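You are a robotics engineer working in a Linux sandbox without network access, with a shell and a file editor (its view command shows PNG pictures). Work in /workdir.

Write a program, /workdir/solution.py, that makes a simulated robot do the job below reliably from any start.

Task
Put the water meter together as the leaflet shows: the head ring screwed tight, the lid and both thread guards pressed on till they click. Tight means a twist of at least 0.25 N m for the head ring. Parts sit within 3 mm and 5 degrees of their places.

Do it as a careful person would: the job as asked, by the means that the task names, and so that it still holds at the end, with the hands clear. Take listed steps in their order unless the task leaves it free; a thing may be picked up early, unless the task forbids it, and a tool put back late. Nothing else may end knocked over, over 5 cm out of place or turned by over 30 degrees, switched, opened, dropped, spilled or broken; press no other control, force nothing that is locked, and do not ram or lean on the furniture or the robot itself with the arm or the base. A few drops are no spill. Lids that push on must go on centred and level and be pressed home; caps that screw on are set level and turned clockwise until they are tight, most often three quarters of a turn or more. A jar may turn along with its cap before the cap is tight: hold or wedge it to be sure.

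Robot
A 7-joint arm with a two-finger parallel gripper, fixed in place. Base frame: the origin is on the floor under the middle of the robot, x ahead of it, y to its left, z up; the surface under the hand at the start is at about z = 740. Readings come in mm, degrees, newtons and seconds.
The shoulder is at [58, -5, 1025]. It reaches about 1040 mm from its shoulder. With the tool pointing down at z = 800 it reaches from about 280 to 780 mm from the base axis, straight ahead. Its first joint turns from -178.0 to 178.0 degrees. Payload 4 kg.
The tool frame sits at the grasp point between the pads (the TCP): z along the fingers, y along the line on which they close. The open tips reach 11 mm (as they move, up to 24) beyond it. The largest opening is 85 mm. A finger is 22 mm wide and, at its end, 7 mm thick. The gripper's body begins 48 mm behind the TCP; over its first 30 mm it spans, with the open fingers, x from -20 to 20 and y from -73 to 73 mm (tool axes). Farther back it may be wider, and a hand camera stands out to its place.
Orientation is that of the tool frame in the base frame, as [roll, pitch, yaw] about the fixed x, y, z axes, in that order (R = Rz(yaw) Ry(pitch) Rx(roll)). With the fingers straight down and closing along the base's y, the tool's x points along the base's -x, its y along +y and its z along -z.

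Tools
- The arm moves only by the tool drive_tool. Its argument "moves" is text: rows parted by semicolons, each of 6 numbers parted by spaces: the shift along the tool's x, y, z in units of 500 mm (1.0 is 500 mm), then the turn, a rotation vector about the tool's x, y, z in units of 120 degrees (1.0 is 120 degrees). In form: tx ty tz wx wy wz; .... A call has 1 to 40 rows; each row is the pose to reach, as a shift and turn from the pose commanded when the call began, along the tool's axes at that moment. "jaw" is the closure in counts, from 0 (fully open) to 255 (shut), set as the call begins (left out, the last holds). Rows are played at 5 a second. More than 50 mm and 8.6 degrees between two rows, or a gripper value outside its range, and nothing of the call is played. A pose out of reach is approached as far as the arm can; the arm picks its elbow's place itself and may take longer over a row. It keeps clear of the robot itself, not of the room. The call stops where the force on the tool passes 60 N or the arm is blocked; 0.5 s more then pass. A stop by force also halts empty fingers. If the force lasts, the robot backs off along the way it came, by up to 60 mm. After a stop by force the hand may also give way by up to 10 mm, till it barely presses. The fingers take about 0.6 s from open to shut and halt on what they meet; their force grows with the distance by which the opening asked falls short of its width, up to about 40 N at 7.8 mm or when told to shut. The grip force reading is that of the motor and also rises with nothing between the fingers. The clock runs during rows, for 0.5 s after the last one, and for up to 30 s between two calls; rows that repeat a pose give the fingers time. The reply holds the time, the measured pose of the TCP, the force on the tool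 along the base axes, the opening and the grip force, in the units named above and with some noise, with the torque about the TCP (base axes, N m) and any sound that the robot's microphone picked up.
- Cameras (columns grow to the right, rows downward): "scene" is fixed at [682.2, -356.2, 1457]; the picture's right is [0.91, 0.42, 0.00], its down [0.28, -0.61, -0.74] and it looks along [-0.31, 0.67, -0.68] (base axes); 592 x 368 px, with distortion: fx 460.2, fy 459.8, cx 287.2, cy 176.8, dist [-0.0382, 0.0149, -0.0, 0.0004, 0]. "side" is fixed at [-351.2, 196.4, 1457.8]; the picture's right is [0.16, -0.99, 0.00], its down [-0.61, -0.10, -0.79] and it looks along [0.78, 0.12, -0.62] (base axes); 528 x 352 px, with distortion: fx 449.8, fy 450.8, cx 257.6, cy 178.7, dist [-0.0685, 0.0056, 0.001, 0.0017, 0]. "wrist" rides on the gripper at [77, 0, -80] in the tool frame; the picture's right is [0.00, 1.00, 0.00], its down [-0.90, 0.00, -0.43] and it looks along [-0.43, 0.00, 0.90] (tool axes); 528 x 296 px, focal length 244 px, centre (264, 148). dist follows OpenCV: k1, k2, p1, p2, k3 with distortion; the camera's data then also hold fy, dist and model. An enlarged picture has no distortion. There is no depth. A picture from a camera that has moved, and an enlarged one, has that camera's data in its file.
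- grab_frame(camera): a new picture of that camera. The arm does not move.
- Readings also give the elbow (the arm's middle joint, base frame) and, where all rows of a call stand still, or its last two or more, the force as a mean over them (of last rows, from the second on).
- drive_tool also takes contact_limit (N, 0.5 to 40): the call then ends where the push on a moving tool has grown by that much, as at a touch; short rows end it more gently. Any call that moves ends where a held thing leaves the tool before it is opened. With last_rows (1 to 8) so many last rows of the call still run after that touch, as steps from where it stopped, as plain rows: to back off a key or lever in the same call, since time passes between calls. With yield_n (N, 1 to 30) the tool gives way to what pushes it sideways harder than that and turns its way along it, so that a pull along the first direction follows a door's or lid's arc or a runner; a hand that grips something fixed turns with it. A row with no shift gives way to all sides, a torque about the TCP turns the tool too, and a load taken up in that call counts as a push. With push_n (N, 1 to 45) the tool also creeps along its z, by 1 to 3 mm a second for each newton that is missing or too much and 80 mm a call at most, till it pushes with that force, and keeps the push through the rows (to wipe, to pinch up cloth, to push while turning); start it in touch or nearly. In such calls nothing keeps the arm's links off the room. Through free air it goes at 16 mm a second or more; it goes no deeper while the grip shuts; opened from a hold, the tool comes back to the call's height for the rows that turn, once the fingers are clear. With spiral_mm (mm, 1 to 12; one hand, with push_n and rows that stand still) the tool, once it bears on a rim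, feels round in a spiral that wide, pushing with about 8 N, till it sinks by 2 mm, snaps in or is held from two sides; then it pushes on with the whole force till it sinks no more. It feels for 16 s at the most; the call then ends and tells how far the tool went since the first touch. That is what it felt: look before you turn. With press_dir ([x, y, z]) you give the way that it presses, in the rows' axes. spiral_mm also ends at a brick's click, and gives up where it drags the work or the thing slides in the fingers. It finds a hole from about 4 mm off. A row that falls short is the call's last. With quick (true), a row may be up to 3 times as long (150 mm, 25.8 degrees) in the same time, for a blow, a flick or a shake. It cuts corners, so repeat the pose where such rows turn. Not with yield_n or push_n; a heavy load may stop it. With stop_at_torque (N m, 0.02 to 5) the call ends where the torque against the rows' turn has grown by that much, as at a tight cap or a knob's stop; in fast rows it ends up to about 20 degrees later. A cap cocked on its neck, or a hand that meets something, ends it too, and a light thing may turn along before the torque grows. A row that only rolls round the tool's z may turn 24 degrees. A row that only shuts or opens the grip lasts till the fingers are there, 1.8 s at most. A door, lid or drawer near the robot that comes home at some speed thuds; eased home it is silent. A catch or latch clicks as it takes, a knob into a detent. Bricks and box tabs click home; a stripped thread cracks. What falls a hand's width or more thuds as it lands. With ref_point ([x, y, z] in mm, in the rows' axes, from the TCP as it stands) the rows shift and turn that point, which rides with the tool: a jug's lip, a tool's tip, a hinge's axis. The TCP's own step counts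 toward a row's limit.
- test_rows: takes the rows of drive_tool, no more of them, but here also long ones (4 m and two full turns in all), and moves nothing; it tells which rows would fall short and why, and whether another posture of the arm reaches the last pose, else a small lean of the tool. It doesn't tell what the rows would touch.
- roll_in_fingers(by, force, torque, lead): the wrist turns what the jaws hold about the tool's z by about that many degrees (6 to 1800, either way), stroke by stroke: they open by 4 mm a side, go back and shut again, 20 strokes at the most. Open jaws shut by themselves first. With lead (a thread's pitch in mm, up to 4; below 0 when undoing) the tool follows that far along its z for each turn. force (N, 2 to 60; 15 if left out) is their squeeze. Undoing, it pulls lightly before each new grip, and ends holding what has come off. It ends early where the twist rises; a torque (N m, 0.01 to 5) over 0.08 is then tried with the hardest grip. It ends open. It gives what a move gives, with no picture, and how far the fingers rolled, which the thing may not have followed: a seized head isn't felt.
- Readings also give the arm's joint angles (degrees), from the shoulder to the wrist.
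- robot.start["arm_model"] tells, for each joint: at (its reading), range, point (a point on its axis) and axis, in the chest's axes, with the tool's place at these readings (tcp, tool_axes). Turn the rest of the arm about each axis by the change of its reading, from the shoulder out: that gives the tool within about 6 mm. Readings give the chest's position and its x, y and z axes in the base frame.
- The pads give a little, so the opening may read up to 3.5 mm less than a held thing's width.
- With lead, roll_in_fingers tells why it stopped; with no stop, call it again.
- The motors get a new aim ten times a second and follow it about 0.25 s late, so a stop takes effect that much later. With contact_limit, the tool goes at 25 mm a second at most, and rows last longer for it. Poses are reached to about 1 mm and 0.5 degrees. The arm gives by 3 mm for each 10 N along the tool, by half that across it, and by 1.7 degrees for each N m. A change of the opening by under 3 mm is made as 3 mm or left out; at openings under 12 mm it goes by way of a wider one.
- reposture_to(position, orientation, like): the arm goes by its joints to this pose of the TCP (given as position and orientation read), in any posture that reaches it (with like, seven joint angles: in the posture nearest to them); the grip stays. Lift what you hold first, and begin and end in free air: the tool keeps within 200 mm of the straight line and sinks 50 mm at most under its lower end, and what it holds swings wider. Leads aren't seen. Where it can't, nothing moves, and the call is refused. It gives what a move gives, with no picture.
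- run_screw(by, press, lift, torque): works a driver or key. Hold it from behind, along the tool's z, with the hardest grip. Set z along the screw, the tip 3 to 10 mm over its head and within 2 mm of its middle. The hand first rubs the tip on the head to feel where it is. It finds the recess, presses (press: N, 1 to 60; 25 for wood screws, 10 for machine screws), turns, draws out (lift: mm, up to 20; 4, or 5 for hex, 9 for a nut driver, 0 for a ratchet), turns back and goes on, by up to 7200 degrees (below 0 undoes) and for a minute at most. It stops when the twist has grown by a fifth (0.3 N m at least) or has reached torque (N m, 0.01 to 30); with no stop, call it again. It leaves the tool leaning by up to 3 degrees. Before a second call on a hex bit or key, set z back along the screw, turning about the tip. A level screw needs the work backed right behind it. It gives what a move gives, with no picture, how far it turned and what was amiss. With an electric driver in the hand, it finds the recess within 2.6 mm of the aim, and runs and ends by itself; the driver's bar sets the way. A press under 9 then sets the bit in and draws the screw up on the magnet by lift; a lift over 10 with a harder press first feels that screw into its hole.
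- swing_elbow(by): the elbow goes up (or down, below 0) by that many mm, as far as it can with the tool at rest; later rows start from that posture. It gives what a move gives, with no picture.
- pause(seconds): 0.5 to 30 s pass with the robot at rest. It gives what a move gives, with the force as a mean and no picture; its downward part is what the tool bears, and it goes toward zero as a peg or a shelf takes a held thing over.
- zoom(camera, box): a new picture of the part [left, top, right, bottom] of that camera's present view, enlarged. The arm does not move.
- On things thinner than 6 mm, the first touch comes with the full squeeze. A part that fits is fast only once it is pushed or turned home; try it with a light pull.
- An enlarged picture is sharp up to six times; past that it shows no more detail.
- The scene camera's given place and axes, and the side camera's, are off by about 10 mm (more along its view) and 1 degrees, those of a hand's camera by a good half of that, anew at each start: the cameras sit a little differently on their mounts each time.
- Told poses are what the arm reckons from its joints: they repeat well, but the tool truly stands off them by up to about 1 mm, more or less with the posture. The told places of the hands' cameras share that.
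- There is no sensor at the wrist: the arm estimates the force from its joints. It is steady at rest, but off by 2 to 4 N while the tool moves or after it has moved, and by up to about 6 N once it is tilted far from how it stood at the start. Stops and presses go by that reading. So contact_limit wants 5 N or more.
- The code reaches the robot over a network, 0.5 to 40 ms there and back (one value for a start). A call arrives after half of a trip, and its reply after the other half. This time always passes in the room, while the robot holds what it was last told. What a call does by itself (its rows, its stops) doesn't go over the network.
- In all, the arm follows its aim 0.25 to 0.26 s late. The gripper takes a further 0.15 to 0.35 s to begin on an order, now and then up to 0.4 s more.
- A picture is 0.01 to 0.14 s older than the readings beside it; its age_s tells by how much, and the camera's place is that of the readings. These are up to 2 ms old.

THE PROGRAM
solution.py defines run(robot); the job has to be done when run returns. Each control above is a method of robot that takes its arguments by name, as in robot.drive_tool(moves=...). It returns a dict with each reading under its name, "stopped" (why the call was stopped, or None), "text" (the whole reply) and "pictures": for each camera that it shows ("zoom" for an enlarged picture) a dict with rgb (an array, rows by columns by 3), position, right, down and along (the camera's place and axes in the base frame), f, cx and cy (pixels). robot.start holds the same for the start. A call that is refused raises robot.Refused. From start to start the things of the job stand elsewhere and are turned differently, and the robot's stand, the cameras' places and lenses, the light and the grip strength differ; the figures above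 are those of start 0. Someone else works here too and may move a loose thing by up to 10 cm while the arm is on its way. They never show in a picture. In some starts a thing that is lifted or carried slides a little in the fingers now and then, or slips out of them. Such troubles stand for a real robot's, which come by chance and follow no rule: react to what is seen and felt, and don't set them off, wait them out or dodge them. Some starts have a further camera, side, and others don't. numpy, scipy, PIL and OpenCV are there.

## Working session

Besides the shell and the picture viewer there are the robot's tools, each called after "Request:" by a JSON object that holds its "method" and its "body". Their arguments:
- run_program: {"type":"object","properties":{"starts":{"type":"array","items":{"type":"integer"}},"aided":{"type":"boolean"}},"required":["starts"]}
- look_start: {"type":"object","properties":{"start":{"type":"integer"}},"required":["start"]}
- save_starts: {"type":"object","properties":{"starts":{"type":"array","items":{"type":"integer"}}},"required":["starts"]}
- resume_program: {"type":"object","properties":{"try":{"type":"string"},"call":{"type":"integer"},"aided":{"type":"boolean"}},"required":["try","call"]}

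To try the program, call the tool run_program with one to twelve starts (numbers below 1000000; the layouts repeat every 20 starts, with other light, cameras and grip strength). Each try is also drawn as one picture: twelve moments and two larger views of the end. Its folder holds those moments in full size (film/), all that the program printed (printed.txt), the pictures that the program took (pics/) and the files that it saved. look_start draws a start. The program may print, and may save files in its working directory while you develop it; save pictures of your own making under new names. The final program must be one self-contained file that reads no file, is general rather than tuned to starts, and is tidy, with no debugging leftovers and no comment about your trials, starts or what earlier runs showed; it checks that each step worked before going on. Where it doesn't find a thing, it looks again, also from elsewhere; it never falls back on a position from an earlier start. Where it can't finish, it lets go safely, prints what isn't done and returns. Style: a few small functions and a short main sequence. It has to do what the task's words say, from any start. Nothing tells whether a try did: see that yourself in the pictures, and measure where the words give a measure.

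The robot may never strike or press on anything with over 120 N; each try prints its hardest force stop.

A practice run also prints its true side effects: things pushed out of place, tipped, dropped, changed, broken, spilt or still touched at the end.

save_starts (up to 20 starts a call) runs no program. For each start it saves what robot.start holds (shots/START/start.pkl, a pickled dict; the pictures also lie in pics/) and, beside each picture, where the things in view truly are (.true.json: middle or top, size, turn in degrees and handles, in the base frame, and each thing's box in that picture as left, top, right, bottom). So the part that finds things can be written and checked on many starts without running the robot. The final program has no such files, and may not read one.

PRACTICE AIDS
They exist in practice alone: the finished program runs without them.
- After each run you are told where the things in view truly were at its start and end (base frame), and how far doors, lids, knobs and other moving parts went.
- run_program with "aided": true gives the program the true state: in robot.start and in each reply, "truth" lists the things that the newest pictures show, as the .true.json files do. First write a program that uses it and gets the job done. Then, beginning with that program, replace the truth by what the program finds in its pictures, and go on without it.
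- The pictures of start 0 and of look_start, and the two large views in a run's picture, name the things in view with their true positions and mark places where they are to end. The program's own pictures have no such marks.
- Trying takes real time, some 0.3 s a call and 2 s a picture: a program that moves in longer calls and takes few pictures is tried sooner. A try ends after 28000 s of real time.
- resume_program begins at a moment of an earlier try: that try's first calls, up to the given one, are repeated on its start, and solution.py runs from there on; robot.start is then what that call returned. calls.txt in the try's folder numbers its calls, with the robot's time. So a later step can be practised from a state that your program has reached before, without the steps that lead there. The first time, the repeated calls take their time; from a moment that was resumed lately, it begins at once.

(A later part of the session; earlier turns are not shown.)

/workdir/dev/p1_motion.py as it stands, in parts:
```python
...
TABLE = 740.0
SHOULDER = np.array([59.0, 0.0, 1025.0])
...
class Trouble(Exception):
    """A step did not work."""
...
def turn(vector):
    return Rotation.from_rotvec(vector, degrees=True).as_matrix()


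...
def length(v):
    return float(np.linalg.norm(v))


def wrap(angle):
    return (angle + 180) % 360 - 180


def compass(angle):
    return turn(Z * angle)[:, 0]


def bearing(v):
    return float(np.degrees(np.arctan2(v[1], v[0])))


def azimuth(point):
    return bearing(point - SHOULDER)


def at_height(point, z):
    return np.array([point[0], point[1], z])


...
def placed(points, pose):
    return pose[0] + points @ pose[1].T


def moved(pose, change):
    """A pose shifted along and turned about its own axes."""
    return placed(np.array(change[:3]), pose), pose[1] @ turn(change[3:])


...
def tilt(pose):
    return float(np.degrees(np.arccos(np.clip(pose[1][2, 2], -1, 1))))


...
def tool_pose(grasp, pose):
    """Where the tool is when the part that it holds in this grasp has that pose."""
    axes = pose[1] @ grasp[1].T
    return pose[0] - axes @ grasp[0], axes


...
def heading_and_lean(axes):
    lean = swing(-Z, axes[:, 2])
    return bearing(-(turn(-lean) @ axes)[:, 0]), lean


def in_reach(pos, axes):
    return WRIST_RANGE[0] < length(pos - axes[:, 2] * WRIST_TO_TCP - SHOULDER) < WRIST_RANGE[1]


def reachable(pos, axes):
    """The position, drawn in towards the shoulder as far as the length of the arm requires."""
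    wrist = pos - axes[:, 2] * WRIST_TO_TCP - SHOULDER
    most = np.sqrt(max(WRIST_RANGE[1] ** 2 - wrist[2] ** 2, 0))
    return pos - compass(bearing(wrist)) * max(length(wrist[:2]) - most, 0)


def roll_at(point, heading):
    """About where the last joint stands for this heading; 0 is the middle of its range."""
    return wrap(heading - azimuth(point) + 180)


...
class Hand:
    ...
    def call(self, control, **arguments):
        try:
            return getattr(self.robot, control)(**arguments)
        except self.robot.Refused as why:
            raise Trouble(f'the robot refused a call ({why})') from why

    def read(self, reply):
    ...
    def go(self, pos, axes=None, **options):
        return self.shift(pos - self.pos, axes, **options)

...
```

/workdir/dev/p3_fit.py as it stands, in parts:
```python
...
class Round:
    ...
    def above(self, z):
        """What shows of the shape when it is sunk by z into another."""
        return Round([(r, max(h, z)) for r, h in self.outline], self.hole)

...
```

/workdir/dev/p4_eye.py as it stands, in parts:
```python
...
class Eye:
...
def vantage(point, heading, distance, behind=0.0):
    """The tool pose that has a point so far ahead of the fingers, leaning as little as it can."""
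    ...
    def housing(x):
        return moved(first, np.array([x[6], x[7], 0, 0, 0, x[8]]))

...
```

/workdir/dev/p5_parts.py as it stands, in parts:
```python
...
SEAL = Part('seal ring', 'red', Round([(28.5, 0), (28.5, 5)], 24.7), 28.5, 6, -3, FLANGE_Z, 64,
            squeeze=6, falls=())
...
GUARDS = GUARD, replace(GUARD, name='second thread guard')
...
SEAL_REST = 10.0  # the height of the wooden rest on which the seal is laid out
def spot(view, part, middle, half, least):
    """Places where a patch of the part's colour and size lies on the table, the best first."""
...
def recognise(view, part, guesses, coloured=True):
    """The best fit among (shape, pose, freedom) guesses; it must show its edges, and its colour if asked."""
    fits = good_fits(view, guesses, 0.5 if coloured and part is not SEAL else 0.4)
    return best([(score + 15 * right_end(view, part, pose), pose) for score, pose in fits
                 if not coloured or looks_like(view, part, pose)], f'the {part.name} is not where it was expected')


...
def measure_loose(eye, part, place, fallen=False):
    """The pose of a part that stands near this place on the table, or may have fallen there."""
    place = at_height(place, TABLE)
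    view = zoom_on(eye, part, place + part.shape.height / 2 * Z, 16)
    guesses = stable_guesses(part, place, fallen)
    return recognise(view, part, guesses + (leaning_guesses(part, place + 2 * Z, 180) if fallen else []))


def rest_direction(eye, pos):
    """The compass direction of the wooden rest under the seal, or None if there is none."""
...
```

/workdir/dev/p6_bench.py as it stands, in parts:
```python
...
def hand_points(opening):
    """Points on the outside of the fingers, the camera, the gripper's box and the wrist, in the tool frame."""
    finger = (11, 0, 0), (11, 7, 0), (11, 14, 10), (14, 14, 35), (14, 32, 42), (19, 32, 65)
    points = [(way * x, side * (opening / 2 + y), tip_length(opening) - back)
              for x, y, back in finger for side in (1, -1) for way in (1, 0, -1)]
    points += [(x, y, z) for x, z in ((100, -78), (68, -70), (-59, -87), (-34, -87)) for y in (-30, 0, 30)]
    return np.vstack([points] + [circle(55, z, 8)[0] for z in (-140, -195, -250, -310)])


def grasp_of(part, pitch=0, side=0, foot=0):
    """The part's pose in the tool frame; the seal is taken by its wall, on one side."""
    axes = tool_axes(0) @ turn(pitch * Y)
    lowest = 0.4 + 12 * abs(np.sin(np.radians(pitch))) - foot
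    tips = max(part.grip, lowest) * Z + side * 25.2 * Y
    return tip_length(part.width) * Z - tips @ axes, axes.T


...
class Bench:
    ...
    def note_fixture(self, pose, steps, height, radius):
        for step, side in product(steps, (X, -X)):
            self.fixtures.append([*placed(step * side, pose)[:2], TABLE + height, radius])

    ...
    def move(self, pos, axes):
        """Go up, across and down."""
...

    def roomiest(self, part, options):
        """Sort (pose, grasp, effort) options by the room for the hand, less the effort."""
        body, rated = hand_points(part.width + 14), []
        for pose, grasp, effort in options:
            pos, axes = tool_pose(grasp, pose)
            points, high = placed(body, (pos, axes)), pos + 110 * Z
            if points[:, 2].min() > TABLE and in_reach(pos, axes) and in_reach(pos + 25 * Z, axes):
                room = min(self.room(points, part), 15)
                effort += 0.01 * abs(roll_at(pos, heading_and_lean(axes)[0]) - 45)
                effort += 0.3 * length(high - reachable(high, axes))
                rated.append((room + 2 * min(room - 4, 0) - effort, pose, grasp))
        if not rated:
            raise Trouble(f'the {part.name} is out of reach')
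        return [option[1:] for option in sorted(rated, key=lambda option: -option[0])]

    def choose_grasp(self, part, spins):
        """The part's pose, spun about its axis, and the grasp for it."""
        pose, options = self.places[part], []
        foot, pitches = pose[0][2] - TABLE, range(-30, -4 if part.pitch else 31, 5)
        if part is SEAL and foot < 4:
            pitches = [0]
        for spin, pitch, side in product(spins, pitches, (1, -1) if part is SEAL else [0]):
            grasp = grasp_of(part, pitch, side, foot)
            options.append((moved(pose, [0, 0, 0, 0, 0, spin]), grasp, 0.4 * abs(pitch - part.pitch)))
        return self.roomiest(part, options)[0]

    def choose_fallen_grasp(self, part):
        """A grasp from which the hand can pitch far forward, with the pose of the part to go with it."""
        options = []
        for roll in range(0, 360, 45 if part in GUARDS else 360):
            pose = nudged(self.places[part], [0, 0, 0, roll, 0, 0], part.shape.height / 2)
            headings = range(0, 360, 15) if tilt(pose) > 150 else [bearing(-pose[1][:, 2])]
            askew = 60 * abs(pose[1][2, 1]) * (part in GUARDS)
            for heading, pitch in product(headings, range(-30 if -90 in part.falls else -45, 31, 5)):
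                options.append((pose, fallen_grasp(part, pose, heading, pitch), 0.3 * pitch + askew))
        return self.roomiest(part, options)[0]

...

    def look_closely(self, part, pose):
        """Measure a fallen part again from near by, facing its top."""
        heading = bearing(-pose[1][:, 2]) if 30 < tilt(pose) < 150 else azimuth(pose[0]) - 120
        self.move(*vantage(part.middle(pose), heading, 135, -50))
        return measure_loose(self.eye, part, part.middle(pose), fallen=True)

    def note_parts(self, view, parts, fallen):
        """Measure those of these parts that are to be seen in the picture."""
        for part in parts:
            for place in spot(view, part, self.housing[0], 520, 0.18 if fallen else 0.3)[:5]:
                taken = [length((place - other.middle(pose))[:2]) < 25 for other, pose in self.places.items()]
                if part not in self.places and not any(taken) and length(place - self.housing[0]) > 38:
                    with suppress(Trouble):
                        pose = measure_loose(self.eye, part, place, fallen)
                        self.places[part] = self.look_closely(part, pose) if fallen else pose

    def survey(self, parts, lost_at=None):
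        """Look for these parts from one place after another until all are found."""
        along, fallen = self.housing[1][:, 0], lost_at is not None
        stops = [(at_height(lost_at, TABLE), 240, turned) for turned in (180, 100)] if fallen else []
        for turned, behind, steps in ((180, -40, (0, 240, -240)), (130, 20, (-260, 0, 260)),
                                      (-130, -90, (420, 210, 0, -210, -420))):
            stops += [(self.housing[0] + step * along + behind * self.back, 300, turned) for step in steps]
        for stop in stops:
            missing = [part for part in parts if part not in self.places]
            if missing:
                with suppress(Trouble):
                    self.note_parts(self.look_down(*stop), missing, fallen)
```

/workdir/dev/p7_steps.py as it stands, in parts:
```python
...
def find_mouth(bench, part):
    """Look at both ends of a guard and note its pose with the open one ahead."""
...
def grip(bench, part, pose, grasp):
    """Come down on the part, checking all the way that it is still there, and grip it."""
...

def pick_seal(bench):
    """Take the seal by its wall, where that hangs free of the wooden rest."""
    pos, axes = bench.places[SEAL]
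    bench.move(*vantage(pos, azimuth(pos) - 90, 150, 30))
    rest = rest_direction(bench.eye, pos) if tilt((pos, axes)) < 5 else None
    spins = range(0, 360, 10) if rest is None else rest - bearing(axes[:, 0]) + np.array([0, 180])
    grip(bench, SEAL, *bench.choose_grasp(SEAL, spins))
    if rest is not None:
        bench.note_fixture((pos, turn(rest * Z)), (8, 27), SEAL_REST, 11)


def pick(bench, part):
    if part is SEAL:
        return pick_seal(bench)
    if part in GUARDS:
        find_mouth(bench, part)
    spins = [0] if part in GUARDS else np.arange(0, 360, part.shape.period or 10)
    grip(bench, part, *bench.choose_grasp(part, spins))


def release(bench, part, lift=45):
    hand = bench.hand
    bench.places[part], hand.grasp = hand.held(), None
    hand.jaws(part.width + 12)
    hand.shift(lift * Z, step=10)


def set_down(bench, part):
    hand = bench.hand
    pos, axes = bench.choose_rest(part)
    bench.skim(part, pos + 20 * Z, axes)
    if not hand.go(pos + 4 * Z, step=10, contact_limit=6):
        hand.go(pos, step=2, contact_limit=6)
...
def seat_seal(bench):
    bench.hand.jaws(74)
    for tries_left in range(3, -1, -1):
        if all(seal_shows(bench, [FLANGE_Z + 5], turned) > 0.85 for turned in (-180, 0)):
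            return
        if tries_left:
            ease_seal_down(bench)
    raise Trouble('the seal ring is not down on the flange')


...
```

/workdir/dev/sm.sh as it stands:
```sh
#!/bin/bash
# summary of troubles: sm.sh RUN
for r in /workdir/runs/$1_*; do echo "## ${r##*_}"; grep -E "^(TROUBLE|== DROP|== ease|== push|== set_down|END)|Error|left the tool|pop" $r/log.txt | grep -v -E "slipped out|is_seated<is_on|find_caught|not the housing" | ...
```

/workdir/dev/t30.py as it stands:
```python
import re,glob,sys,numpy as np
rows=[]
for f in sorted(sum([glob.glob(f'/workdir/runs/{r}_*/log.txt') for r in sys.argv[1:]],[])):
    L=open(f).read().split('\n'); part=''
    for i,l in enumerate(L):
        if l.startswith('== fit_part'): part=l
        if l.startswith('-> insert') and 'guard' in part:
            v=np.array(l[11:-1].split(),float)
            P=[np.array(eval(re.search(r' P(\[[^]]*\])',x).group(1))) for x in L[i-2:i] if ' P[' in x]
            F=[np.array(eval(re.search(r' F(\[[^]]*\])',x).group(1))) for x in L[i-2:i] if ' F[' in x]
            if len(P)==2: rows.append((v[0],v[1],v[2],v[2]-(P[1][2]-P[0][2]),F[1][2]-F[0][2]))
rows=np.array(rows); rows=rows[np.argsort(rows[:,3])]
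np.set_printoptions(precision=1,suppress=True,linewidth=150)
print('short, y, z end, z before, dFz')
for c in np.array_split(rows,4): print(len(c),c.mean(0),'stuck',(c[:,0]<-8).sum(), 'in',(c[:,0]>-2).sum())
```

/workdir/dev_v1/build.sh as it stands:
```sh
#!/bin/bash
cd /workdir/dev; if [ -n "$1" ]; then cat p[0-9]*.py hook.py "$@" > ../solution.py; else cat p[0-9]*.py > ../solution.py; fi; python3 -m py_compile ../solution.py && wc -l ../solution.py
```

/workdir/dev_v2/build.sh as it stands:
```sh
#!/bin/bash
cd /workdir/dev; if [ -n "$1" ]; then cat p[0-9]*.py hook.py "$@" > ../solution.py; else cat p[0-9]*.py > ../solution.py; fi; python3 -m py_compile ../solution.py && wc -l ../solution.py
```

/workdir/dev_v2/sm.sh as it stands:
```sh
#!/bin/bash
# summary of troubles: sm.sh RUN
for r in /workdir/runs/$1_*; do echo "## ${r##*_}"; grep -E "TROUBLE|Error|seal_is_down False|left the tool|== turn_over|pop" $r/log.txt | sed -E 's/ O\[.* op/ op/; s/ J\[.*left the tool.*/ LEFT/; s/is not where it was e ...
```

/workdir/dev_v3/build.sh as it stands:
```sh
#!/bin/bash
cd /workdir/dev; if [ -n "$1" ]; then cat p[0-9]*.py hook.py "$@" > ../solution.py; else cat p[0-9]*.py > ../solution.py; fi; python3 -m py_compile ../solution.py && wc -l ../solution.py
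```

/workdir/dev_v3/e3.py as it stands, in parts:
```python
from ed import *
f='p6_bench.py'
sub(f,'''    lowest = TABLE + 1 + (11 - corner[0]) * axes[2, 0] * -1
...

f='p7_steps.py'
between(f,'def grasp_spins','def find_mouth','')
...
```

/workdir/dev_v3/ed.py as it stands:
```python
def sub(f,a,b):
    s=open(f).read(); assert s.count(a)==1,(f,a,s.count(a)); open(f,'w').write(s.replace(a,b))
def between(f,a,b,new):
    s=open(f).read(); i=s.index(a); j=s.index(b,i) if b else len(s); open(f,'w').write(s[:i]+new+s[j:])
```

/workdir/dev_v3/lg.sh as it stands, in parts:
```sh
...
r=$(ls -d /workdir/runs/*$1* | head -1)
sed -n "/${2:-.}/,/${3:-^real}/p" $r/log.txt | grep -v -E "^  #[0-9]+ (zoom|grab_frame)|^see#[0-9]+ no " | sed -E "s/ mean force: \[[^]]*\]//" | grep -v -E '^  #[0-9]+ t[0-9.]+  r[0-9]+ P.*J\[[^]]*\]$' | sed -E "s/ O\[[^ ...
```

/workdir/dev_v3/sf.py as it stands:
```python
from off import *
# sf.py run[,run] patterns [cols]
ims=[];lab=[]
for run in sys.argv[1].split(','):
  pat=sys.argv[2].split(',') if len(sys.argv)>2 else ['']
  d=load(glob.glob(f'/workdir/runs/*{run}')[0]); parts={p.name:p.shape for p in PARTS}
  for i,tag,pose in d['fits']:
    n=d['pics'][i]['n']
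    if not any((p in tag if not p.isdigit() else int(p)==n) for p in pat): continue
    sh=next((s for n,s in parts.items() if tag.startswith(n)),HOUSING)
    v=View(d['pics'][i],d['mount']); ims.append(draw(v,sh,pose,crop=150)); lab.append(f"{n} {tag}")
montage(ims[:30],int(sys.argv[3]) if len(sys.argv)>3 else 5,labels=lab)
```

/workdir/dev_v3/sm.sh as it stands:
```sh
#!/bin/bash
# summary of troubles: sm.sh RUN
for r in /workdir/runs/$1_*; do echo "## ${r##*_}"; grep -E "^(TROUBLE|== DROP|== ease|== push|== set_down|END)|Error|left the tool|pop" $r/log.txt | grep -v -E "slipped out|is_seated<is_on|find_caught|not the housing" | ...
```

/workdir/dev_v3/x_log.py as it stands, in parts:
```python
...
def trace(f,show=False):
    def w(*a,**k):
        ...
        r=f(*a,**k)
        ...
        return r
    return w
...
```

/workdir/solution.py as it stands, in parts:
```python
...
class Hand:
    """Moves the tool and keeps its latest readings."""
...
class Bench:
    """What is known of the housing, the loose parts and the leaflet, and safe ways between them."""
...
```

```bash
cd /workdir/dev; python3 - <<'E'
from ed import *
f='p6_bench.py'
sub(f,'''    """Points on the outside of the fingers, the camera, the gripper's box and the wrist, in the tool frame."""''','''    """Points on the fingers, their knuckles, the camera, the gripper's box and the wrist, in the tool frame."""''')
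sub(f,'''    points += [(x, y, z) for x, z in ((100''','''    points += [(x, side * y, z) for y, z in ((51 + opening / 4, -58), (70, -75)) for side in (1, -1) for x in (15, -15)]
    points += [(x, y, z) for x, z in ((100''')
between(f,'    def roomiest(self, part, options):','    def choose_fallen_grasp','''    def roomiest(self, part, options):
        """Sort (pose, grasp, effort) options by the room for the hand, less the effort."""
        body, rated = hand_points(part.width + 14), []
        for pose, grasp, effort in options:
            pos, axes = tool_pose(grasp, pose)
            points, high = placed(body, (pos, axes)), pos + 110 * Z
            if points[:, 2].min() > TABLE and in_reach(pos, axes) and in_reach(pos + 25 * Z, axes):
                room = min(self.room(points, part), 15)
                effort += 0.01 * abs(roll_at(pos, heading_and_lean(axes)[0]) - 45)
                effort += 0.3 * length(high - reachable(high, axes))
                rated.append((room + 2 * min(room - 4, 0) - effort, pose, grasp))
        if not rated:
            raise Trouble(f'the {part.name} is out of reach')
        return [option[1:] for option in sorted(rated, key=lambda option: -option[0])]

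    def hand_fits(self, part, pose, grasp):
        return self.room(placed(hand_points(part.width + 14), tool_pose(grasp, pose)), part) > 1

    def choose_grasp(self, part, spins, pitches=range(-30, 31, 5)):
        """The part's pose, spun about its axis, and the grasp for it."""
        pose, options = self.places[part], []
        for spin, pitch, side in product(spins, pitches, (1, -1) if part is SEAL else [0]):
            grasp = grasp_of(part, pitch, side, pose[0][2] - TABLE)
            options.append((moved(pose, [0, 0, 0, 0, 0, spin]), grasp, 0.4 * abs(pitch - part.pitch)))
        return self.roomiest(part, options)[0]

''')
between(f,'    def look_closely(self','    def survey(','''    def look_closely(self, part, pose):
        """Measure a fallen part again from near by: facing its top, or else facing the meter."""
        middle = part.middle(pose)
        for way in [-pose[1][:, 2]] * (30 < tilt(pose) < 150) + [self.housing[0] - middle]:
            with suppress(Trouble):
                self.move(*vantage(middle, bearing(way), 135, -50))
                return measure_loose(self.eye, part, middle, fallen=True)
        raise Trouble(f'that is not the {part.name}')

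    def note_parts(self, view, parts, fallen):
        """Measure those of these parts that are to be seen in the picture."""
        for part in parts:
            for place in spot(view, part, self.housing[0], 520, 0.18 if fallen else 0.3)[:5]:
                taken = [length((place - other.middle(pose))[:2]) < 25 for other, pose in self.places.items()]
                if part not in self.places and not any(taken) and length(place - self.housing[0]) > 38:
                    with suppress(Trouble):
                        pose = measure_loose(self.eye, part, place, fallen)
                        self.places[part] = self.look_closely(part, pose) if fallen else pose

''')
f='p7_steps.py'
between(f,'def pick_seal(bench):','def release(','''def pick_seal(bench):
    """Take the seal by its wall, where that hangs free of the wooden rest; off the rest, from straight above."""
    pos, axes = bench.places[SEAL]
    bench.move(*vantage(pos, azimuth(pos) - 90, 150, 30))
    rest = rest_direction(bench.eye, pos) if tilt((pos, axes)) < 5 else None
    if rest is None:
        return grip(bench, SEAL, *bench.choose_grasp(SEAL, range(0, 360, 10), pitches=[0]))
    grip(bench, SEAL, *bench.choose_grasp(SEAL, rest - bearing(axes[:, 0]) + np.array([0, 180])))
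    bench.note_fixture((pos, turn(rest * Z)), (8, 27), SEAL_REST, 11)


def pick_guard(bench, part):
    """Take a guard mouth ahead, leaning back; where the hand has no room for that, first put it elsewhere."""
    leaning_back = range(-30, -4, 5)
    find_mouth(bench, part)
    if not bench.hand_fits(part, *bench.choose_grasp(part, [0], leaning_back)):
        grip(bench, part, *bench.choose_grasp(part, [0, 180], range(-45, 46, 5)))
        set_down(bench, part)
        find_mouth(bench, part)
    grip(bench, part, *bench.choose_grasp(part, [0], leaning_back))


def pick(bench, part):
    if part is SEAL:
        pick_seal(bench)
    elif part in GUARDS:
        pick_guard(bench, part)
    else:
        grip(bench, part, *bench.choose_grasp(part, np.arange(0, 360, part.shape.period or 10)))


''')
E
sed -n '/fit_part seal/,/fit_part head/p' ../runs/037_start41/log.txt | grep -E "choose_|TROUBLE|stopped|^see.* (ok|NO) seal ring (grip|see_held|measure_loose<look)|push_clear|set_down|rest_dir|jaw': 255" | sed -E 's/ M\[[^]]*\]//; s/ J\[[^]]*\]//; s/ d \[.* tilt/ tilt/; s/ mean force.*//; s/the force on the tool.*/touch/; s/seal ring/S/g; s/<[a-z_<]+//; s/is not where it was expected/NOT THERE/' | cut -c1-135 | head -24; python3 sf.py 037_start41 'seal ring see_held' 5
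```

```text
-> rest_direction 45.0
-> choose_grasp (array([651.13, 211.66, 771.55]), 'head', -135, 'pitch', 0)
see#190 ok S grip [632.8  229.92 752.93] tilt 0.0 sup 0.78 col True ('T', [633.0, 230.0, 752.0], 0)
see#192 ok S grip [632.97 230.17 752.96] tilt 0.0 sup 0.67 col True ('T', [633.0, 230.0, 752.0], 0)
see#194 ok S grip [633.02 230.03 752.96] tilt 0.0 sup 0.67 col True ('T', [633.0, 230.0, 752.0], 0)
  #195 t227.1 {'jaw': 255} r1 P[650.5, 212.7, 770.8] O[-179.8, -0.2, 45.1] F[0.6, -0.1, -0.4] op5.6 g42.2
TROUBLE the S NOT THERE see_held
see#199 NO S see_held [618.32 293.63 884.16] tilt 4.6 sup 0.25 col False ('T', [636.0, 310.0, 883.0], 90)
== set_down S # 199
-> choose_rest ((array([698.78, 161.04, 766.43]), 'head', -120, 'pitch', 0), 'tip', 0)
  #203 t243.3 {'contact_limit': 6} r3 P[699.7, 161.4, 784.9] O[-179.9, -0.4, 59.9] F[-0.6, 0.6, 0.1] op6.3 g40.8 stopped in row 2: touc
see#215 ok S measure_loose [728.   153.48 743.67] tilt 0.0 sup 0.72 col True ('T', [727.0, 154.0, 742.0], 0)
-> rest_direction None
-> choose_grasp (array([706.17, 166.08, 764.64]), 'head', -120, 'pitch', 0)
see#227 ok S grip [727.84 153.74 743.55] tilt 0.0 sup 0.75 col True ('T', [727.0, 154.0, 742.0], 0)
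see#229 ok S grip [727.99 153.95 743.38] tilt 0.0 sup 0.7 col True ('T', [727.0, 154.0, 742.0], 0)
see#231 ok S grip [728.05 153.77 743.28] tilt 0.0 sup 0.62 col True ('T', [727.0, 154.0, 742.0], 0)
  #232 t288.7 {'jaw': 255} r1 P[706.3, 166.4, 764.5] O[179.9, 0.0, 59.9] F[0.7, 1.0, 0.2] op5.6 g42.3
  #233 t290.1  r3 P[706.6, 166.6, 782.6] O[179.9, -0.1, 59.9] F[-1.4, 0.2, 0.2] op0.0 g31.2 stopped in row 3: the held thing left the t
TROUBLE a part slipped out of the fingers play
see#243 ok S measure_loose [725.8  154.95 742.93] tilt 0.6 sup 0.68 col True ('T', [726.0, 155.0, 742.0], 0)
-> rest_direction None
-> choose_grasp (array([704.01, 167.78, 764.54]), 'head', -120, 'pitch', -1)
see#255 ok S grip [725.87 155.14 742.82] tilt 0.6 sup 0.78 col True ('T', [726.0, 155.0, 742.0], 0)
```

View /workdir/tmp/a.png

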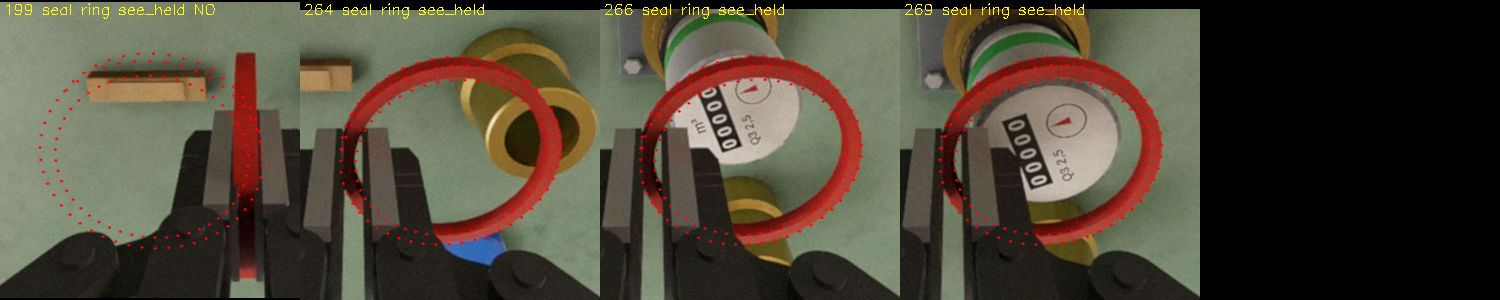

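```bash
cd /workdir/dev; cat >> x_log.py <<'E'
Bench.hand_fits=trace(Bench.hand_fits,lambda r,b,part,pose,grasp:(bool(r),round(b.room(placed(hand_points(part.width+14),tool_pose(grasp,pose)),part),1)))
Hand.unwind=trace(Hand.unwind)
E
./build.sh; awk 'length>120{print FILENAME":"NR": "length}' ../solution.py; ./build.sh x_log.py
```

```text
1525 ../solution.py
1604 ../solution.py
```

Request:
{"method": "run_program", "body": {"starts": [62,43,44,45,47,48,49,50], "aided": true}}

```text
start 62: the program ran to its end; ended at 931 s after 531 calls; force stops 0; side effects: none; picture: runs/038_start62/film.png
truly, at the start (base frame, mm): sieve basket middle [511.0, 333.0, 752.0], turned -75.0 degrees; measuring cup middle [341.0, 244.0, 755.0], turned -157.0 degrees; impeller middle [525.0, 214.0, 763.0], turned 178.0 degrees; bearing plate middle [442.0, 333.0, 747.0], turned -64.0 degrees; dial register middle [563.0, -101.0, 752.0], turned -58.0 degrees; seal ring middle [410.0, -85.0, 752.0], turned -90.0 degrees; head ring middle [633.0, -16.0, 771.0], turned 159.0 degrees; dial lid middle [289.0, -49.0, 746.0], turned 127.0 degrees; thread guard middle [441.0, -11.0, 756.0], turned -125.0 degrees; thread guard middle [381.0, 83.0, 756.0], turned -147.0 degrees; scrap tray middle [450.0, -425.0, 754.0], turned -90.0 degrees; trap cover middle [590.0, -470.0, 762.0], turned -90.0 degrees
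truly, at the end (base frame, mm): sieve basket middle [500.0, 60.0, 804.0], turned -35.0 degrees; measuring cup middle [500.0, 60.0, 810.0], turned -157.0 degrees; impeller middle [501.0, 60.0, 821.0], turned -141.0 degrees; bearing plate middle [500.0, 60.0, 828.0], turned -64.0 degrees; dial register middle [501.0, 59.0, 847.0], turned 2.0 degrees; seal ring middle [500.0, 60.0, 798.0], turned -3.0 degrees; head ring middle [500.0, 60.0, 832.0], turned -152.0 degrees; dial lid middle [501.0, 60.0, 863.0], turned -153.0 degrees; thread guard middle [500.0, -1.0, 777.0], turned 180.0 degrees; thread guard middle [500.0, 120.0, 777.0], turned -179.0 degrees; leaflet middle [804.0, 48.0, 873.0], turned -91.0 degrees
truly, parts that move: brown mailer right inner wall turns from 90 (shut) to 0 (open) degrees: 0 at the start, 0 to 0 on the way, 0 at the end; brown mailer right wall top turns from 90 (shut) to 0 (open) degrees: 0 at the start, 0 to 0 on the way, 0 at the end; brown mailer right back ear turns from 90 (shut) to 0 (open) degrees: 0 at the start, 0 to 0 on the way, 0 at the end; brown mailer right outer wall turns from 90 (shut) to 0 (open) degrees: -0 at the start, -0 to -0 on the way, -0 at the end; brown mailer right lid wing turns from 90 (shut) to 0 (open) degrees: 0 at the start, 0 to 0 on the way, 0 at the end

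start 43: the program ran to its end; ended at 670 s after 412 calls; force stops 0; side effects: none; picture: runs/038_start43/film.png
truly, at the start (base frame, mm): sieve basket middle [473.0, 576.0, 752.0], turned -42.0 degrees; measuring cup middle [282.0, 346.0, 755.0], turned -150.0 degrees; impeller middle [341.0, 219.0, 763.0], turned -178.0 degrees; bearing plate middle [388.0, 396.0, 747.0], turned 54.0 degrees; dial register middle [392.0, 518.0, 752.0], turned 8.0 degrees; seal ring middle [527.0, 194.0, 752.0], turned -45.0 degrees; head ring middle [619.0, 256.0, 771.0], turned 176.0 degrees; dial lid middle [746.0, 138.0, 746.0], turned 175.0 degrees; thread guard middle [385.0, 292.0, 756.0], turned -94.0 degrees; thread guard middle [544.0, 287.0, 756.0], turned -126.0 degrees
truly, at the end (base frame, mm): sieve basket middle [488.0, 361.0, 804.0], turned -78.0 degrees; measuring cup middle [488.0, 361.0, 810.0], turned -116.0 degrees; impeller middle [488.0, 360.0, 821.0], turned -147.0 degrees; bearing plate middle [487.0, 360.0, 828.0], turned 39.0 degrees; dial register middle [488.0, 361.0, 847.0], turned 43.0 degrees; seal ring middle [488.0, 361.0, 798.0], turned 64.0 degrees; head ring middle [488.0, 361.0, 832.0], turned -122.0 degrees; dial lid middle [488.0, 361.0, 863.0], turned -74.0 degrees; thread guard middle [531.0, 318.0, 777.0], turned -135.0 degrees; thread guard middle [445.0, 403.0, 777.0], turned -135.0 degrees; leaflet middle [724.0, 445.0, 873.0], turned -40.0 degrees
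truly, parts that move: brown mailer right inner wall turns from 90 (shut) to 0 (open) degrees: 0 at the start, 0 to 0 on the way, 0 at the end

start 44: the program ran to its end; ended at 583 s after 370 calls; force stops 0; side effects: none; picture: runs/038_start44/film.png
truly, at the start (base frame, mm): sieve basket middle [318.0, 531.0, 752.0], turned -51.0 degrees; measuring cup middle [576.0, 289.0, 755.0], turned 48.0 degrees; impeller middle [536.0, 508.0, 763.0], turned 9.0 degrees; bearing plate middle [382.0, 473.0, 747.0], turned 83.0 degrees; dial register middle [261.0, 302.0, 752.0], turned 19.0 degrees; seal ring middle [527.0, 195.0, 752.0], turned -45.0 degrees; head ring middle [451.0, 536.0, 771.0], turned -24.0 degrees; dial lid middle [761.0, 180.0, 746.0], turned -9.0 degrees; thread guard middle [337.0, 289.0, 756.0], turned -105.0 degrees; thread guard middle [444.0, 167.0, 756.0], turned -86.0 degrees; leaflet middle [769.0, 491.0, 873.0], turned -50.0 degrees
truly, at the end (base frame, mm): sieve basket middle [488.0, 361.0, 804.0], turned -27.0 degrees; measuring cup middle [488.0, 362.0, 810.0], turned 63.0 degrees; impeller middle [488.0, 361.0, 821.0], turned 7.0 degrees; bearing plate middle [488.0, 362.0, 828.0], turned 127.0 degrees; dial register middle [488.0, 361.0, 847.0], turned 43.0 degrees; seal ring middle [488.0, 361.0, 798.0], turned 35.0 degrees; head ring middle [488.0, 361.0, 832.0], turned 10.0 degrees; dial lid middle [488.0, 361.0, 863.0], turned 65.0 degrees; thread guard middle [445.0, 404.0, 777.0], turned -136.0 degrees; thread guard middle [531.0, 318.0, 777.0], turned -136.0 degrees; leaflet middle [769.0, 491.0, 873.0], turned -50.0 degrees
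truly, parts that move: brown mailer right inner wall turns from 90 (shut) to 0 (open) degrees: 0 at the start, 0 to 0 on the way, 0 at the end; brown mailer right wall top turns from 90 (shut) to 0 (open) degrees: 0 at the start, 0 to 0 on the way, 0 at the end; brown mailer right outer wall turns from 90 (shut) to 0 (open) degrees: -0 at the start, -0 to -0 on the way, -0 at the end; brown mailer right back ear turns from 90 (shut) to 0 (open) degrees: 0 at the start, 0 to 0 on the way, 0 at the end; brown mailer right lid wing turns from 90 (shut) to 0 (open) degrees: 0 at the start, 0 to 0 on the way, 0 at the end

start 45: the program ran to its end; ended at 636 s after 391 calls; force stops 0; side effects: none; picture: runs/038_start45/film.png
truly, at the start (base frame, mm): sieve basket middle [422.0, -79.0, 752.0], turned -92.0 degrees; measuring cup middle [404.0, 43.0, 755.0], turned -139.0 degrees; impeller middle [353.0, 143.0, 763.0], turned -79.0 degrees; bearing plate middle [317.0, -91.0, 747.0], turned 141.0 degrees; dial register middle [549.0, -237.0, 752.0], turned -105.0 degrees; seal ring middle [410.0, -234.0, 752.0], turned -90.0 degrees; head ring middle [515.0, 24.0, 771.0], turned -35.0 degrees; dial lid middle [388.0, -373.0, 746.0], turned -150.0 degrees; thread guard middle [336.0, -21.0, 756.0], turned -162.0 degrees; thread guard middle [460.0, -172.0, 756.0], turned -139.0 degrees; seal tin middle [420.0, 390.0, 748.0], turned -90.0 degrees
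truly, at the end (base frame, mm): sieve basket middle [500.0, -91.0, 804.0], turned -2.0 degrees; measuring cup middle [500.0, -90.0, 810.0], turned -99.0 degrees; impeller middle [500.0, -91.0, 821.0], turned -38.0 degrees; bearing plate middle [500.0, -91.0, 828.0], turned -160.0 degrees; dial register middle [500.0, -91.0, 847.0], turned -36.0 degrees; seal ring middle [500.0, -89.0, 798.0], turned 0.0 degrees; head ring middle [500.0, -90.0, 832.0], turned 9.0 degrees; dial lid middle [500.0, -90.0, 863.0], turned -59.0 degrees; thread guard middle [500.0, -151.0, 777.0], turned 0.0 degrees; thread guard middle [500.0, -29.0, 777.0], turned -180.0 degrees; leaflet middle [788.0, -146.0, 873.0], turned -83.0 degrees
truly, parts that move: brown mailer right inner wall turns from 90 (shut) to 0 (open) degrees: 0 at the start, 0 to 0 on the way, 0 at the end; brown mailer right wall top turns from 90 (shut) to 0 (open) degrees: 0 at the start, 0 to 0 on the way, 0 at the end; brown mailer right outer wall turns from 90 (shut) to 0 (open) degrees: -0 at the start, -0 to -0 on the way, -0 at the end; brown mailer right front ear turns from 90 (shut) to 0 (open) degrees: -0 at the start, -0 to -0 on the way, -0 at the end

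start 47: the program ran to its end; ended at 614 s after 399 calls; force stops 0; side effects: none; picture: runs/038_start47/film.png
truly, at the start (base frame, mm): sieve basket middle [498.0, 380.0, 752.0], turned 115.0 degrees; measuring cup middle [342.0, 749.0, 755.0], turned -62.0 degrees; impeller middle [303.0, 421.0, 763.0], turned 12.0 degrees; bearing plate middle [223.0, 562.0, 747.0], turned 15.0 degrees; dial register middle [368.0, 602.0, 752.0], turned -133.0 degrees; seal ring middle [456.0, 265.0, 752.0], turned -45.0 degrees; head ring middle [277.0, 229.0, 771.0], turned -31.0 degrees; dial lid middle [611.0, 274.0, 746.0], turned 168.0 degrees; thread guard middle [248.0, 384.0, 756.0], turned -137.0 degrees; thread guard middle [417.0, 307.0, 756.0], turned -97.0 degrees
truly, at the end (base frame, mm): sieve basket middle [417.0, 432.0, 804.0], turned 90.0 degrees; measuring cup middle [417.0, 432.0, 810.0], turned -16.0 degrees; impeller middle [417.0, 432.0, 821.0], turned 59.0 degrees; bearing plate middle [417.0, 432.0, 828.0], turned 30.0 degrees; dial register middle [417.0, 432.0, 847.0], turned -107.0 degrees; seal ring middle [417.0, 431.0, 798.0], turned 41.0 degrees; head ring middle [417.0, 431.0, 833.0], turned 18.0 degrees; dial lid middle [417.0, 431.0, 863.0], turned -128.0 degrees; thread guard middle [374.0, 474.0, 777.0], turned -135.0 degrees; thread guard middle [460.0, 389.0, 777.0], turned 47.0 degrees; leaflet middle [661.0, 555.0, 873.0], turned -43.0 degrees
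truly, parts that move: brown mailer right inner wall turns from 90 (shut) to 0 (open) degrees: 0 at the start, 0 to 0 on the way, 0 at the end; brown mailer right wall top turns from 90 (shut) to 0 (open) degrees: 0 at the start, 0 to 0 on the way, 0 at the end; brown mailer right lid wing turns from 90 (shut) to 0 (open) degrees: 0 at the start, 0 to 0 on the way, 0 at the end; brown mailer right back ear turns from 90 (shut) to 0 (open) degrees: 0 at the start, 0 to 0 on the way, 0 at the end; brown mailer right outer wall turns from 90 (shut) to 0 (open) degrees: -0 at the start, -0 to -0 on the way, -0 at the end

start 48: the program ran to its end; ended at 603 s after 380 calls; force stops 0; side effects: none; picture: runs/038_start48/film.png
truly, at the start (base frame, mm): sieve basket middle [116.0, 476.0, 752.0], turned -162.0 degrees; measuring cup middle [286.0, 582.0, 755.0], turned 137.0 degrees; impeller middle [361.0, 661.0, 763.0], turned 146.0 degrees; bearing plate middle [147.0, 649.0, 747.0], turned 164.0 degrees; dial register middle [489.0, 530.0, 752.0], turned -44.0 degrees; seal ring middle [421.0, 302.0, 752.0], turned -46.0 degrees; head ring middle [474.0, 392.0, 771.0], turned 124.0 degrees; dial lid middle [622.0, 264.0, 746.0], turned -55.0 degrees; thread guard middle [285.0, 396.0, 756.0], turned -119.0 degrees; thread guard middle [334.0, 300.0, 756.0], turned -85.0 degrees; scrap tray middle [689.0, 89.0, 754.0], turned -45.0 degrees
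truly, at the end (base frame, mm): sieve basket middle [381.0, 468.0, 804.0], turned -158.0 degrees; measuring cup middle [382.0, 468.0, 810.0], turned 160.0 degrees; impeller middle [382.0, 468.0, 821.0], turned -149.0 degrees; bearing plate middle [381.0, 468.0, 828.0], turned 169.0 degrees; dial register middle [382.0, 467.0, 847.0], turned -9.0 degrees; seal ring middle [382.0, 466.0, 798.0], turned 42.0 degrees; head ring middle [382.0, 467.0, 832.0], turned -101.0 degrees; dial lid middle [382.0, 467.0, 863.0], turned 10.0 degrees; thread guard middle [339.0, 510.0, 777.0], turned -136.0 degrees; thread guard middle [425.0, 424.0, 777.0], turned 45.0 degrees; leaflet middle [596.0, 637.0, 873.0], turned -44.0 degrees
truly, parts that move: brown mailer right inner wall turns from 90 (shut) to 0 (open) degrees: 0 at the start, 0 to 0 on the way, 0 at the end; brown mailer right wall top turns from 90 (shut) to 0 (open) degrees: 0 at the start, 0 to 0 on the way, 0 at the end; brown mailer right outer wall turns from 90 (shut) to 0 (open) degrees: -0 at the start, -0 to -0 on the way, -0 at the end; brown mailer right back ear turns from 90 (shut) to 0 (open) degrees: 0 at the start, 0 to 0 on the way, 0 at the end; brown mailer right front ear turns from 90 (shut) to 0 (open) degrees: -0 at the start, -0 to -0 on the way, -0 at the end

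start 49: the program ran to its end; ended at 711 s after 420 calls; force stops 0; side effects: none; picture: runs/038_start49/film.png
truly, at the start (base frame, mm): sieve basket middle [396.0, 520.0, 752.0], turned -15.0 degrees; measuring cup middle [252.0, 390.0, 755.0], turned 68.0 degrees; impeller middle [363.0, 385.0, 763.0], turned 37.0 degrees; bearing plate middle [237.0, 276.0, 747.0], turned -86.0 degrees; dial register middle [447.0, 454.0, 752.0], turned 99.0 degrees; seal ring middle [491.0, 159.0, 752.0], turned -45.0 degrees; head ring middle [612.0, 284.0, 771.0], turned -116.0 degrees; dial lid middle [434.0, 66.0, 746.0], turned -62.0 degrees; thread guard middle [362.0, 257.0, 756.0], turned -111.0 degrees; thread guard middle [334.0, 196.0, 756.0], turned -126.0 degrees
truly, at the end (base frame, mm): sieve basket middle [453.0, 326.0, 804.0], turned 20.0 degrees; measuring cup middle [453.0, 326.0, 810.0], turned 92.0 degrees; impeller middle [453.0, 325.0, 821.0], turned 7.0 degrees; bearing plate middle [453.0, 326.0, 828.0], turned -52.0 degrees; dial register middle [453.0, 325.0, 847.0], turned 146.0 degrees; seal ring middle [453.0, 326.0, 798.0], turned -100.0 degrees; head ring middle [452.0, 325.0, 832.0], turned -70.0 degrees; dial lid middle [452.0, 325.0, 863.0], turned 12.0 degrees; thread guard middle [495.0, 283.0, 777.0], turned -134.0 degrees; thread guard middle [410.0, 368.0, 777.0], turned -135.0 degrees; leaflet middle [697.0, 503.0, 873.0], turned -42.0 degrees
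truly, parts that move: brown mailer right inner wall turns from 90 (shut) to 0 (open) degrees: 0 at the start, 0 to 0 on the way, 0 at the end; brown mailer right wall top turns from 90 (shut) to 0 (open) degrees: 0 at the start, 0 to 0 on the way, 0 at the end

start 50: the program ran to its end; ended at 696 s after 423 calls; force stops 0; side effects: none; picture: runs/038_start50/film.png
truly, at the start (base frame, mm): sieve basket middle [600.0, -288.0, 752.0], turned 146.0 degrees; measuring cup middle [306.0, -62.0, 755.0], turned -161.0 degrees; impeller middle [393.0, 155.0, 763.0], turned -38.0 degrees; bearing plate middle [521.0, -246.0, 747.0], turned -44.0 degrees; dial register middle [560.0, -5.0, 752.0], turned 157.0 degrees; seal ring middle [408.0, -284.0, 752.0], turned -91.0 degrees; head ring middle [623.0, -464.0, 771.0], turned 52.0 degrees; dial lid middle [484.0, -407.0, 746.0], turned 131.0 degrees; thread guard middle [447.0, 28.0, 756.0], turned -136.0 degrees; thread guard middle [328.0, -147.0, 756.0], turned -136.0 degrees; leaflet middle [789.0, -62.0, 873.0], turned -92.0 degrees
truly, at the end (base frame, mm): sieve basket middle [500.0, -140.0, 804.0], turned -144.0 degrees; measuring cup middle [500.0, -140.0, 810.0], turned -111.0 degrees; impeller middle [500.0, -140.0, 821.0], turned -37.0 degrees; bearing plate middle [501.0, -140.0, 828.0], turned 115.0 degrees; dial register middle [499.0, -140.0, 847.0], turned -154.0 degrees; seal ring middle [501.0, -140.0, 798.0], turned -86.0 degrees; head ring middle [500.0, -140.0, 832.0], turned 174.0 degrees; dial lid middle [500.0, -140.0, 863.0], turned -139.0 degrees; thread guard middle [500.0, -79.0, 777.0], turned 0.0 degrees; thread guard middle [500.0, -201.0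, 777.0], turned 0.0 degrees; leaflet middle [789.0, -62.0, 873.0], turned -92.0 degrees
truly, parts that move: brown mailer right inner wall turns from 90 (shut) to 0 (open) degrees: 0 at the start, 0 to 0 on the way, 0 at the end; brown mailer right wall top turns from 90 (shut) to 0 (open) degrees: 0 at the start, 0 to 0 on the way, 0 at the end; brown mailer right outer wall turns from 90 (shut) to 0 (open) degrees: -0 at the start, -0 to -0 on the way, -0 at the end; brown mailer right front ear turns from 90 (shut) to 0 (open) degrees: -0 at the start, -0 to -0 on the way, -0 at the end; brown mailer right back ear turns from 90 (shut) to 0 (open) degrees: 0 at the start, 0 to 0 on the way, 0 at the end
```

```bash
cd /workdir/dev; ./sm.sh 038 | cut -c1-600; python3 t30.py 038; for r in ../runs/038_*; do echo -n "${r##*_} "; grep -h "hand_fits" $r/log.txt | sed -E 's/-> hand_fits //; s/np.float64//' | tr '\n' ' '; grep -c "heard: snap" $r/log.txt | tr '\n' ' '; grep roll_in_fingers $r/log.txt | tail -1 | sed -E 's/.*J\[[^]]*\]//' | cut -c1-150; done
```

```text
## start43
#249 t422.0  r28 P[621.5, 246.7, 781.2] op52.3 g0.1 LEFT;END;
## start44
END;
## start45
set_down thread guard;END;
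## start47
END;
## start48
END;
## start49
2 ease_seal_down;! head ring NOT THERE grip;END;
## start50
! measuring cup NOT THERE grip;ease_seal_down;END;
## start62
2 ! fingers met something at the second thread guard grip<pick_guard<pick;push_clear second thread guard;set_down second thread guard;! robot refused a call (it found no way there; nothing moved) call<unwind<move<look_closely;! robot refused a call (it found no way there; nothing moved) call<unwind<move<look_down;! arm did not reach its place follow<travel<move<look_down<survey;! robot refused a call (it found no way there; nothing moved) call<unwind<move<look_down;! robot refused a call (it found no way there; nothing moved) call<unwind<move<look_closely;! robot refused a call (it found no wa
short, y, z end, z before, dFz
4 [-2.7  0.  -0.4 -0.4 -0.1] stuck 1 in 3
4 [ 0.1 -0.1 -0.2 -0.1 -0.9] stuck 0 in 4
4 [-0.7 -0.1 -0.3  0.2 -1.3] stuck 0 in 3
4 [-2.2  0.1 -0.3  0.4 -2.1] stuck 0 in 2
start43 (True, (13.9)) (True, (36.4)) 3  mean force: [-0.25, 0.22, 0.69] fingers rolled: 60.0 strokes: 3 stopped: the twist at the wrist rose to the torque asked for
start44 (True, (61.9)) (True, (26.5)) 3  mean force: [0.14, -0.42, -1.02] fingers rolled: 60.0 strokes: 3 stopped: the twist at the wrist rose to the torque asked for
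start45 (False, (-7.8)) (True, (68.6)) 3  mean force: [-0.51, -1.24, 0.09] fingers rolled: 41.0 strokes: 2 stopped: the twist at the wrist rose to the torque asked for
start47 (True, (60.0)) (True, (19.0)) 3  mean force: [2.21, 0.12, 0.48] fingers rolled: 72.0 strokes: 3 stopped: the twist at the wrist rose to the torque asked for
start48 (True, (21.2)) (True, (43.7)) 3  mean force: [-0.3, 0.92, 0.77] fingers rolled: 95.0 strokes: 3 stopped: the twist at the wrist rose to the torque asked for
start49 (True, (16.3)) (True, (19.7)) 3  mean force: [-1.0, -0.07, -1.07] fingers rolled: 61.0 strokes: 3 stopped: the twist at the wrist rose to the torque asked for
start50 (True, (72.9)) (True, (61.6)) 3  mean force: [0.6, 0.09, -0.63] fingers rolled: 60.0 strokes: 3 stopped: the twist at the wrist rose to the torque asked for
start62 (True, (16.2)) (False, (-9.4)) (False, (-9.4)) (True, (22.8)) 3  mean force: [1.34, -2.98, -0.38] fingers rolled: 56.0 strokes: 2 stopped: the twist at the wrist rose to the torque asked for
```

```bash
cd /workdir/dev; sed -n '/fit_part second/,$p' ../runs/038_start62/log.txt | grep -E "choose_|TROUBLE|stopped|push_clear|set_down|hand_fits|unwind|reposture" -B0 | grep -v -E "out of view|is_seated" | sed -E 's/ M\[[^]]*\]//; s/ d \[.* tilt/ tilt/; s/ mean force.*//; s/the force on the tool.*/touch/; s/second thread guard/G2/g; s/<[a-z_<]+//; s/is not where it was expected/NOT THERE/; s/np.float64//; s/array//' | cut -c1-190 | head -22; grep -B4 -A4 -m1 "== unwind" ../runs/038_start62/log.txt | sed -E 's/ M\[[^]]*\]//; s/ F\[[^]]*\]//; s/ mean force.*//' | cut -c1-170
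```

```text
-> choose_grasp (([438.19,  -5.04, 766.43]), 'head', -62, 'pitch', -20)
-> hand_fits (False, (-9.4))
-> choose_grasp (([434.18,   2.45, 765.34]), 'head', -62, 'pitch', -45)
--
  #354 t577.6 {'contact_limit': 6} r4 P[433.7, 2.5, 835.1] O[-179.9, 45.2, 118.1] F[2.7, -5.3, -1.3] op47.2 g0.1 J[26, 39, -14, 128, 73, 57, 16] stopped in row 1: touch
TROUBLE the fingers met something at the G2 grip
--
--
-> choose_grasp (([437.62,  -4.5 , 767.51]), 'head', -62, 'pitch', -20)
-> hand_fits (False, (-9.4))
-> choose_grasp (([433.65,   3.03, 765.44]), 'head', -62, 'pitch', -45)
--
  #385 t652.3 {'contact_limit': 6} r3 P[433.7, 2.9, 832.6] O[179.8, 45.0, 117.7] F[1.8, -5.0, 1.6] op46.8 g0.1 J[26, 39, -14, 128, 73, 56, 15] stopped in row 1: touch
TROUBLE the fingers met something at the G2 grip
--
--
== push_clear G2 # 397
--
  #403 t699.0 {'contact_limit': 8} r13 P[423.6, -2.4, 776.9] O[-179.7, 0.1, -120.0] F[0.4, -1.4, -1.2] op0.0 g39.9 J[7, 34, 10, 123, -14, 24, -106] stopped in row 13: touch
--
-> choose_fallen_grasp (([408.18,  23.59, 766.33]), 'head', -13, 'pitch', -15)
--
  #435 t760.4  r18 P[580.5, -100.5, 979.9] O[179.9, -0.3, -0.2] op45.2 g0.1 J[21, 43, 63, 75, 142, -83, -141]
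  #436 grab_frame {'camera': 'wrist'} 
  #437 zoom {'camera': 'wrist', 'box': [228, 105, 286, 164]} 
see#437 ok second thread guard measure_loose<note_parts<survey<locate<find_again [ 529.22 -100.46  755.42] d [-0.72  0.49 -2.76] rot [0.56 0.06 3.71] tilt 0.6 sup 0.94 co
== unwind # 437
  #438 t767.0  r7 P[580.0, -100.5, 1090.4] O[179.9, -0.3, -0.2] op45.2 g0.1 J[17, 39, 65, 59, 145, -100, -146]
  #439 t768.7  r6 P[452.0, -75.3, 1089.9] O[179.9, -0.4, -0.1] op45.2 g0.0 J[41, 22, 76, 87, 158, -88, -145]
TROUBLE the robot refused a call (it found no way there; nothing moved) call<unwind<move<look_closely
  #441 t772.1  r18 P[528.0, -142.2, 927.9] O[-179.4, -0.2, -70.5] op45.2 g0.0 J[20, 79, 118, 90, 102, -117, -175] out of reach, approached as far as the arm can: row 14 (
```

```bash
cd /workdir/dev; grep -E "^  #(42[4-9]|43[0-5]) .*J\[" ../runs/038_start62/log.txt | sed -E 's/ M\[[^]]*\]//; s/ F\[[^]]*\]//; s/ mean force.*//; s/ op.* J/ J/; s/contact_limit/cl/' | cut -c1-140; grep -c "== unwind" ../runs/038_start62/log.txt; grep -B2 -E "reposture_to" ../runs/038_start62/log.txt | sed -E 's/.* J\[/J[/' | cut -c1-60
cat > x_6.py <<'E'
def run(robot):
    hand=Hand(robot); print(hand.reply['joint angles'])
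    angle=azimuth(hand.pos)
    for r,h in ((400,350),(330,300),(330,240)):
        high=at_height(SHOULDER+r*compass(angle),TABLE+h)
        hand.go(high,step=30); print(r,h,hand.reply['joint angles'])
        yaw0=hand.reply['orientation'][2]
        for yaw in (yaw0,angle+180,angle+90,angle-90):
            try:
                hand.read(hand.call('reposture_to',position=high.tolist(),orientation=[180,0,wrap(yaw)],like=[angle,15,0,85,0,80,roll_at(high,yaw-180)]))
                print('ok',round(yaw),hand.reply['joint angles'],hand.reply['time_s']); return
            except Trouble as e: print('no',round(yaw),end=' ')
E
./build.sh x_log.py x_6.py
```

```text
  #424 t739.9 {'jaw': 184} r1 P[407.4, 23.3, 767.1] O[180.0, 15.0, 167.4] J[32, 36, 32, 140, 65, -14, 94]
  #426 t741.4  r3 P[408.2, 24.1, 784.8] O[180.0, 15.0, 167.4] J[26, 30, 22, 139, 74, -6, 86]
  #427 t744.9  r15 P[466.8, -46.3, 822.5] O[142.6, -13.4, 105.2] J[-16, 35, 22, 138, 78, -49, 51]
  #428 t748.4  r15 P[519.8, -107.9, 783.9] O[179.8, -65.4, 40.1] J[-41, 62, 12, 117, 87, -76, -2]
  #429 t749.7 {'cl': 6} r3 P[521.4, -108.1, 769.1] O[179.8, -65.4, 40.1] J[-41, 64, 12, 116, 86, -76, -1]
  #430 t750.8 {'cl': 6} r3 P[520.4, -108.4, 766.8] O[179.8, -65.4, 40.1] J[-41, 64, 12, 116, 86, -76, 0]
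  #431 t751.9 {'jaw': 121} r1 P[520.3, -108.4, 766.8] O[179.8, -65.4, 40.1] J[-41, 64, 12, 116, 86, -76, 0]
  #432 t753.6  r6 P[520.2, -108.5, 811.6] O[179.8, -65.4, 40.2] J[-41, 57, 12, 119, 89, -75, -5]
  #433 t754.5  r2 P[520.0, -108.7, 816.0] O[179.7, -65.4, 40.2] J[-41, 57, 12, 119, 89, -75, -6]
  #434 t756.2  r6 P[519.3, -108.3, 908.9] O[179.8, -65.4, 40.2] J[-40, 42, 14, 120, 95, -76, -18]
  #435 t760.4  r18 P[580.5, -100.5, 979.9] O[179.9, -0.3, -0.2] J[21, 43, 63, 75, 142, -83, -141]
6
J[18, 44, 91, 70, 134, -105, -121]
J[32, 39, 102, 87, 141, -100, -115]
J[-21, 12, 1, 85, 0, 83, 90]
1616 ../solution.py
```

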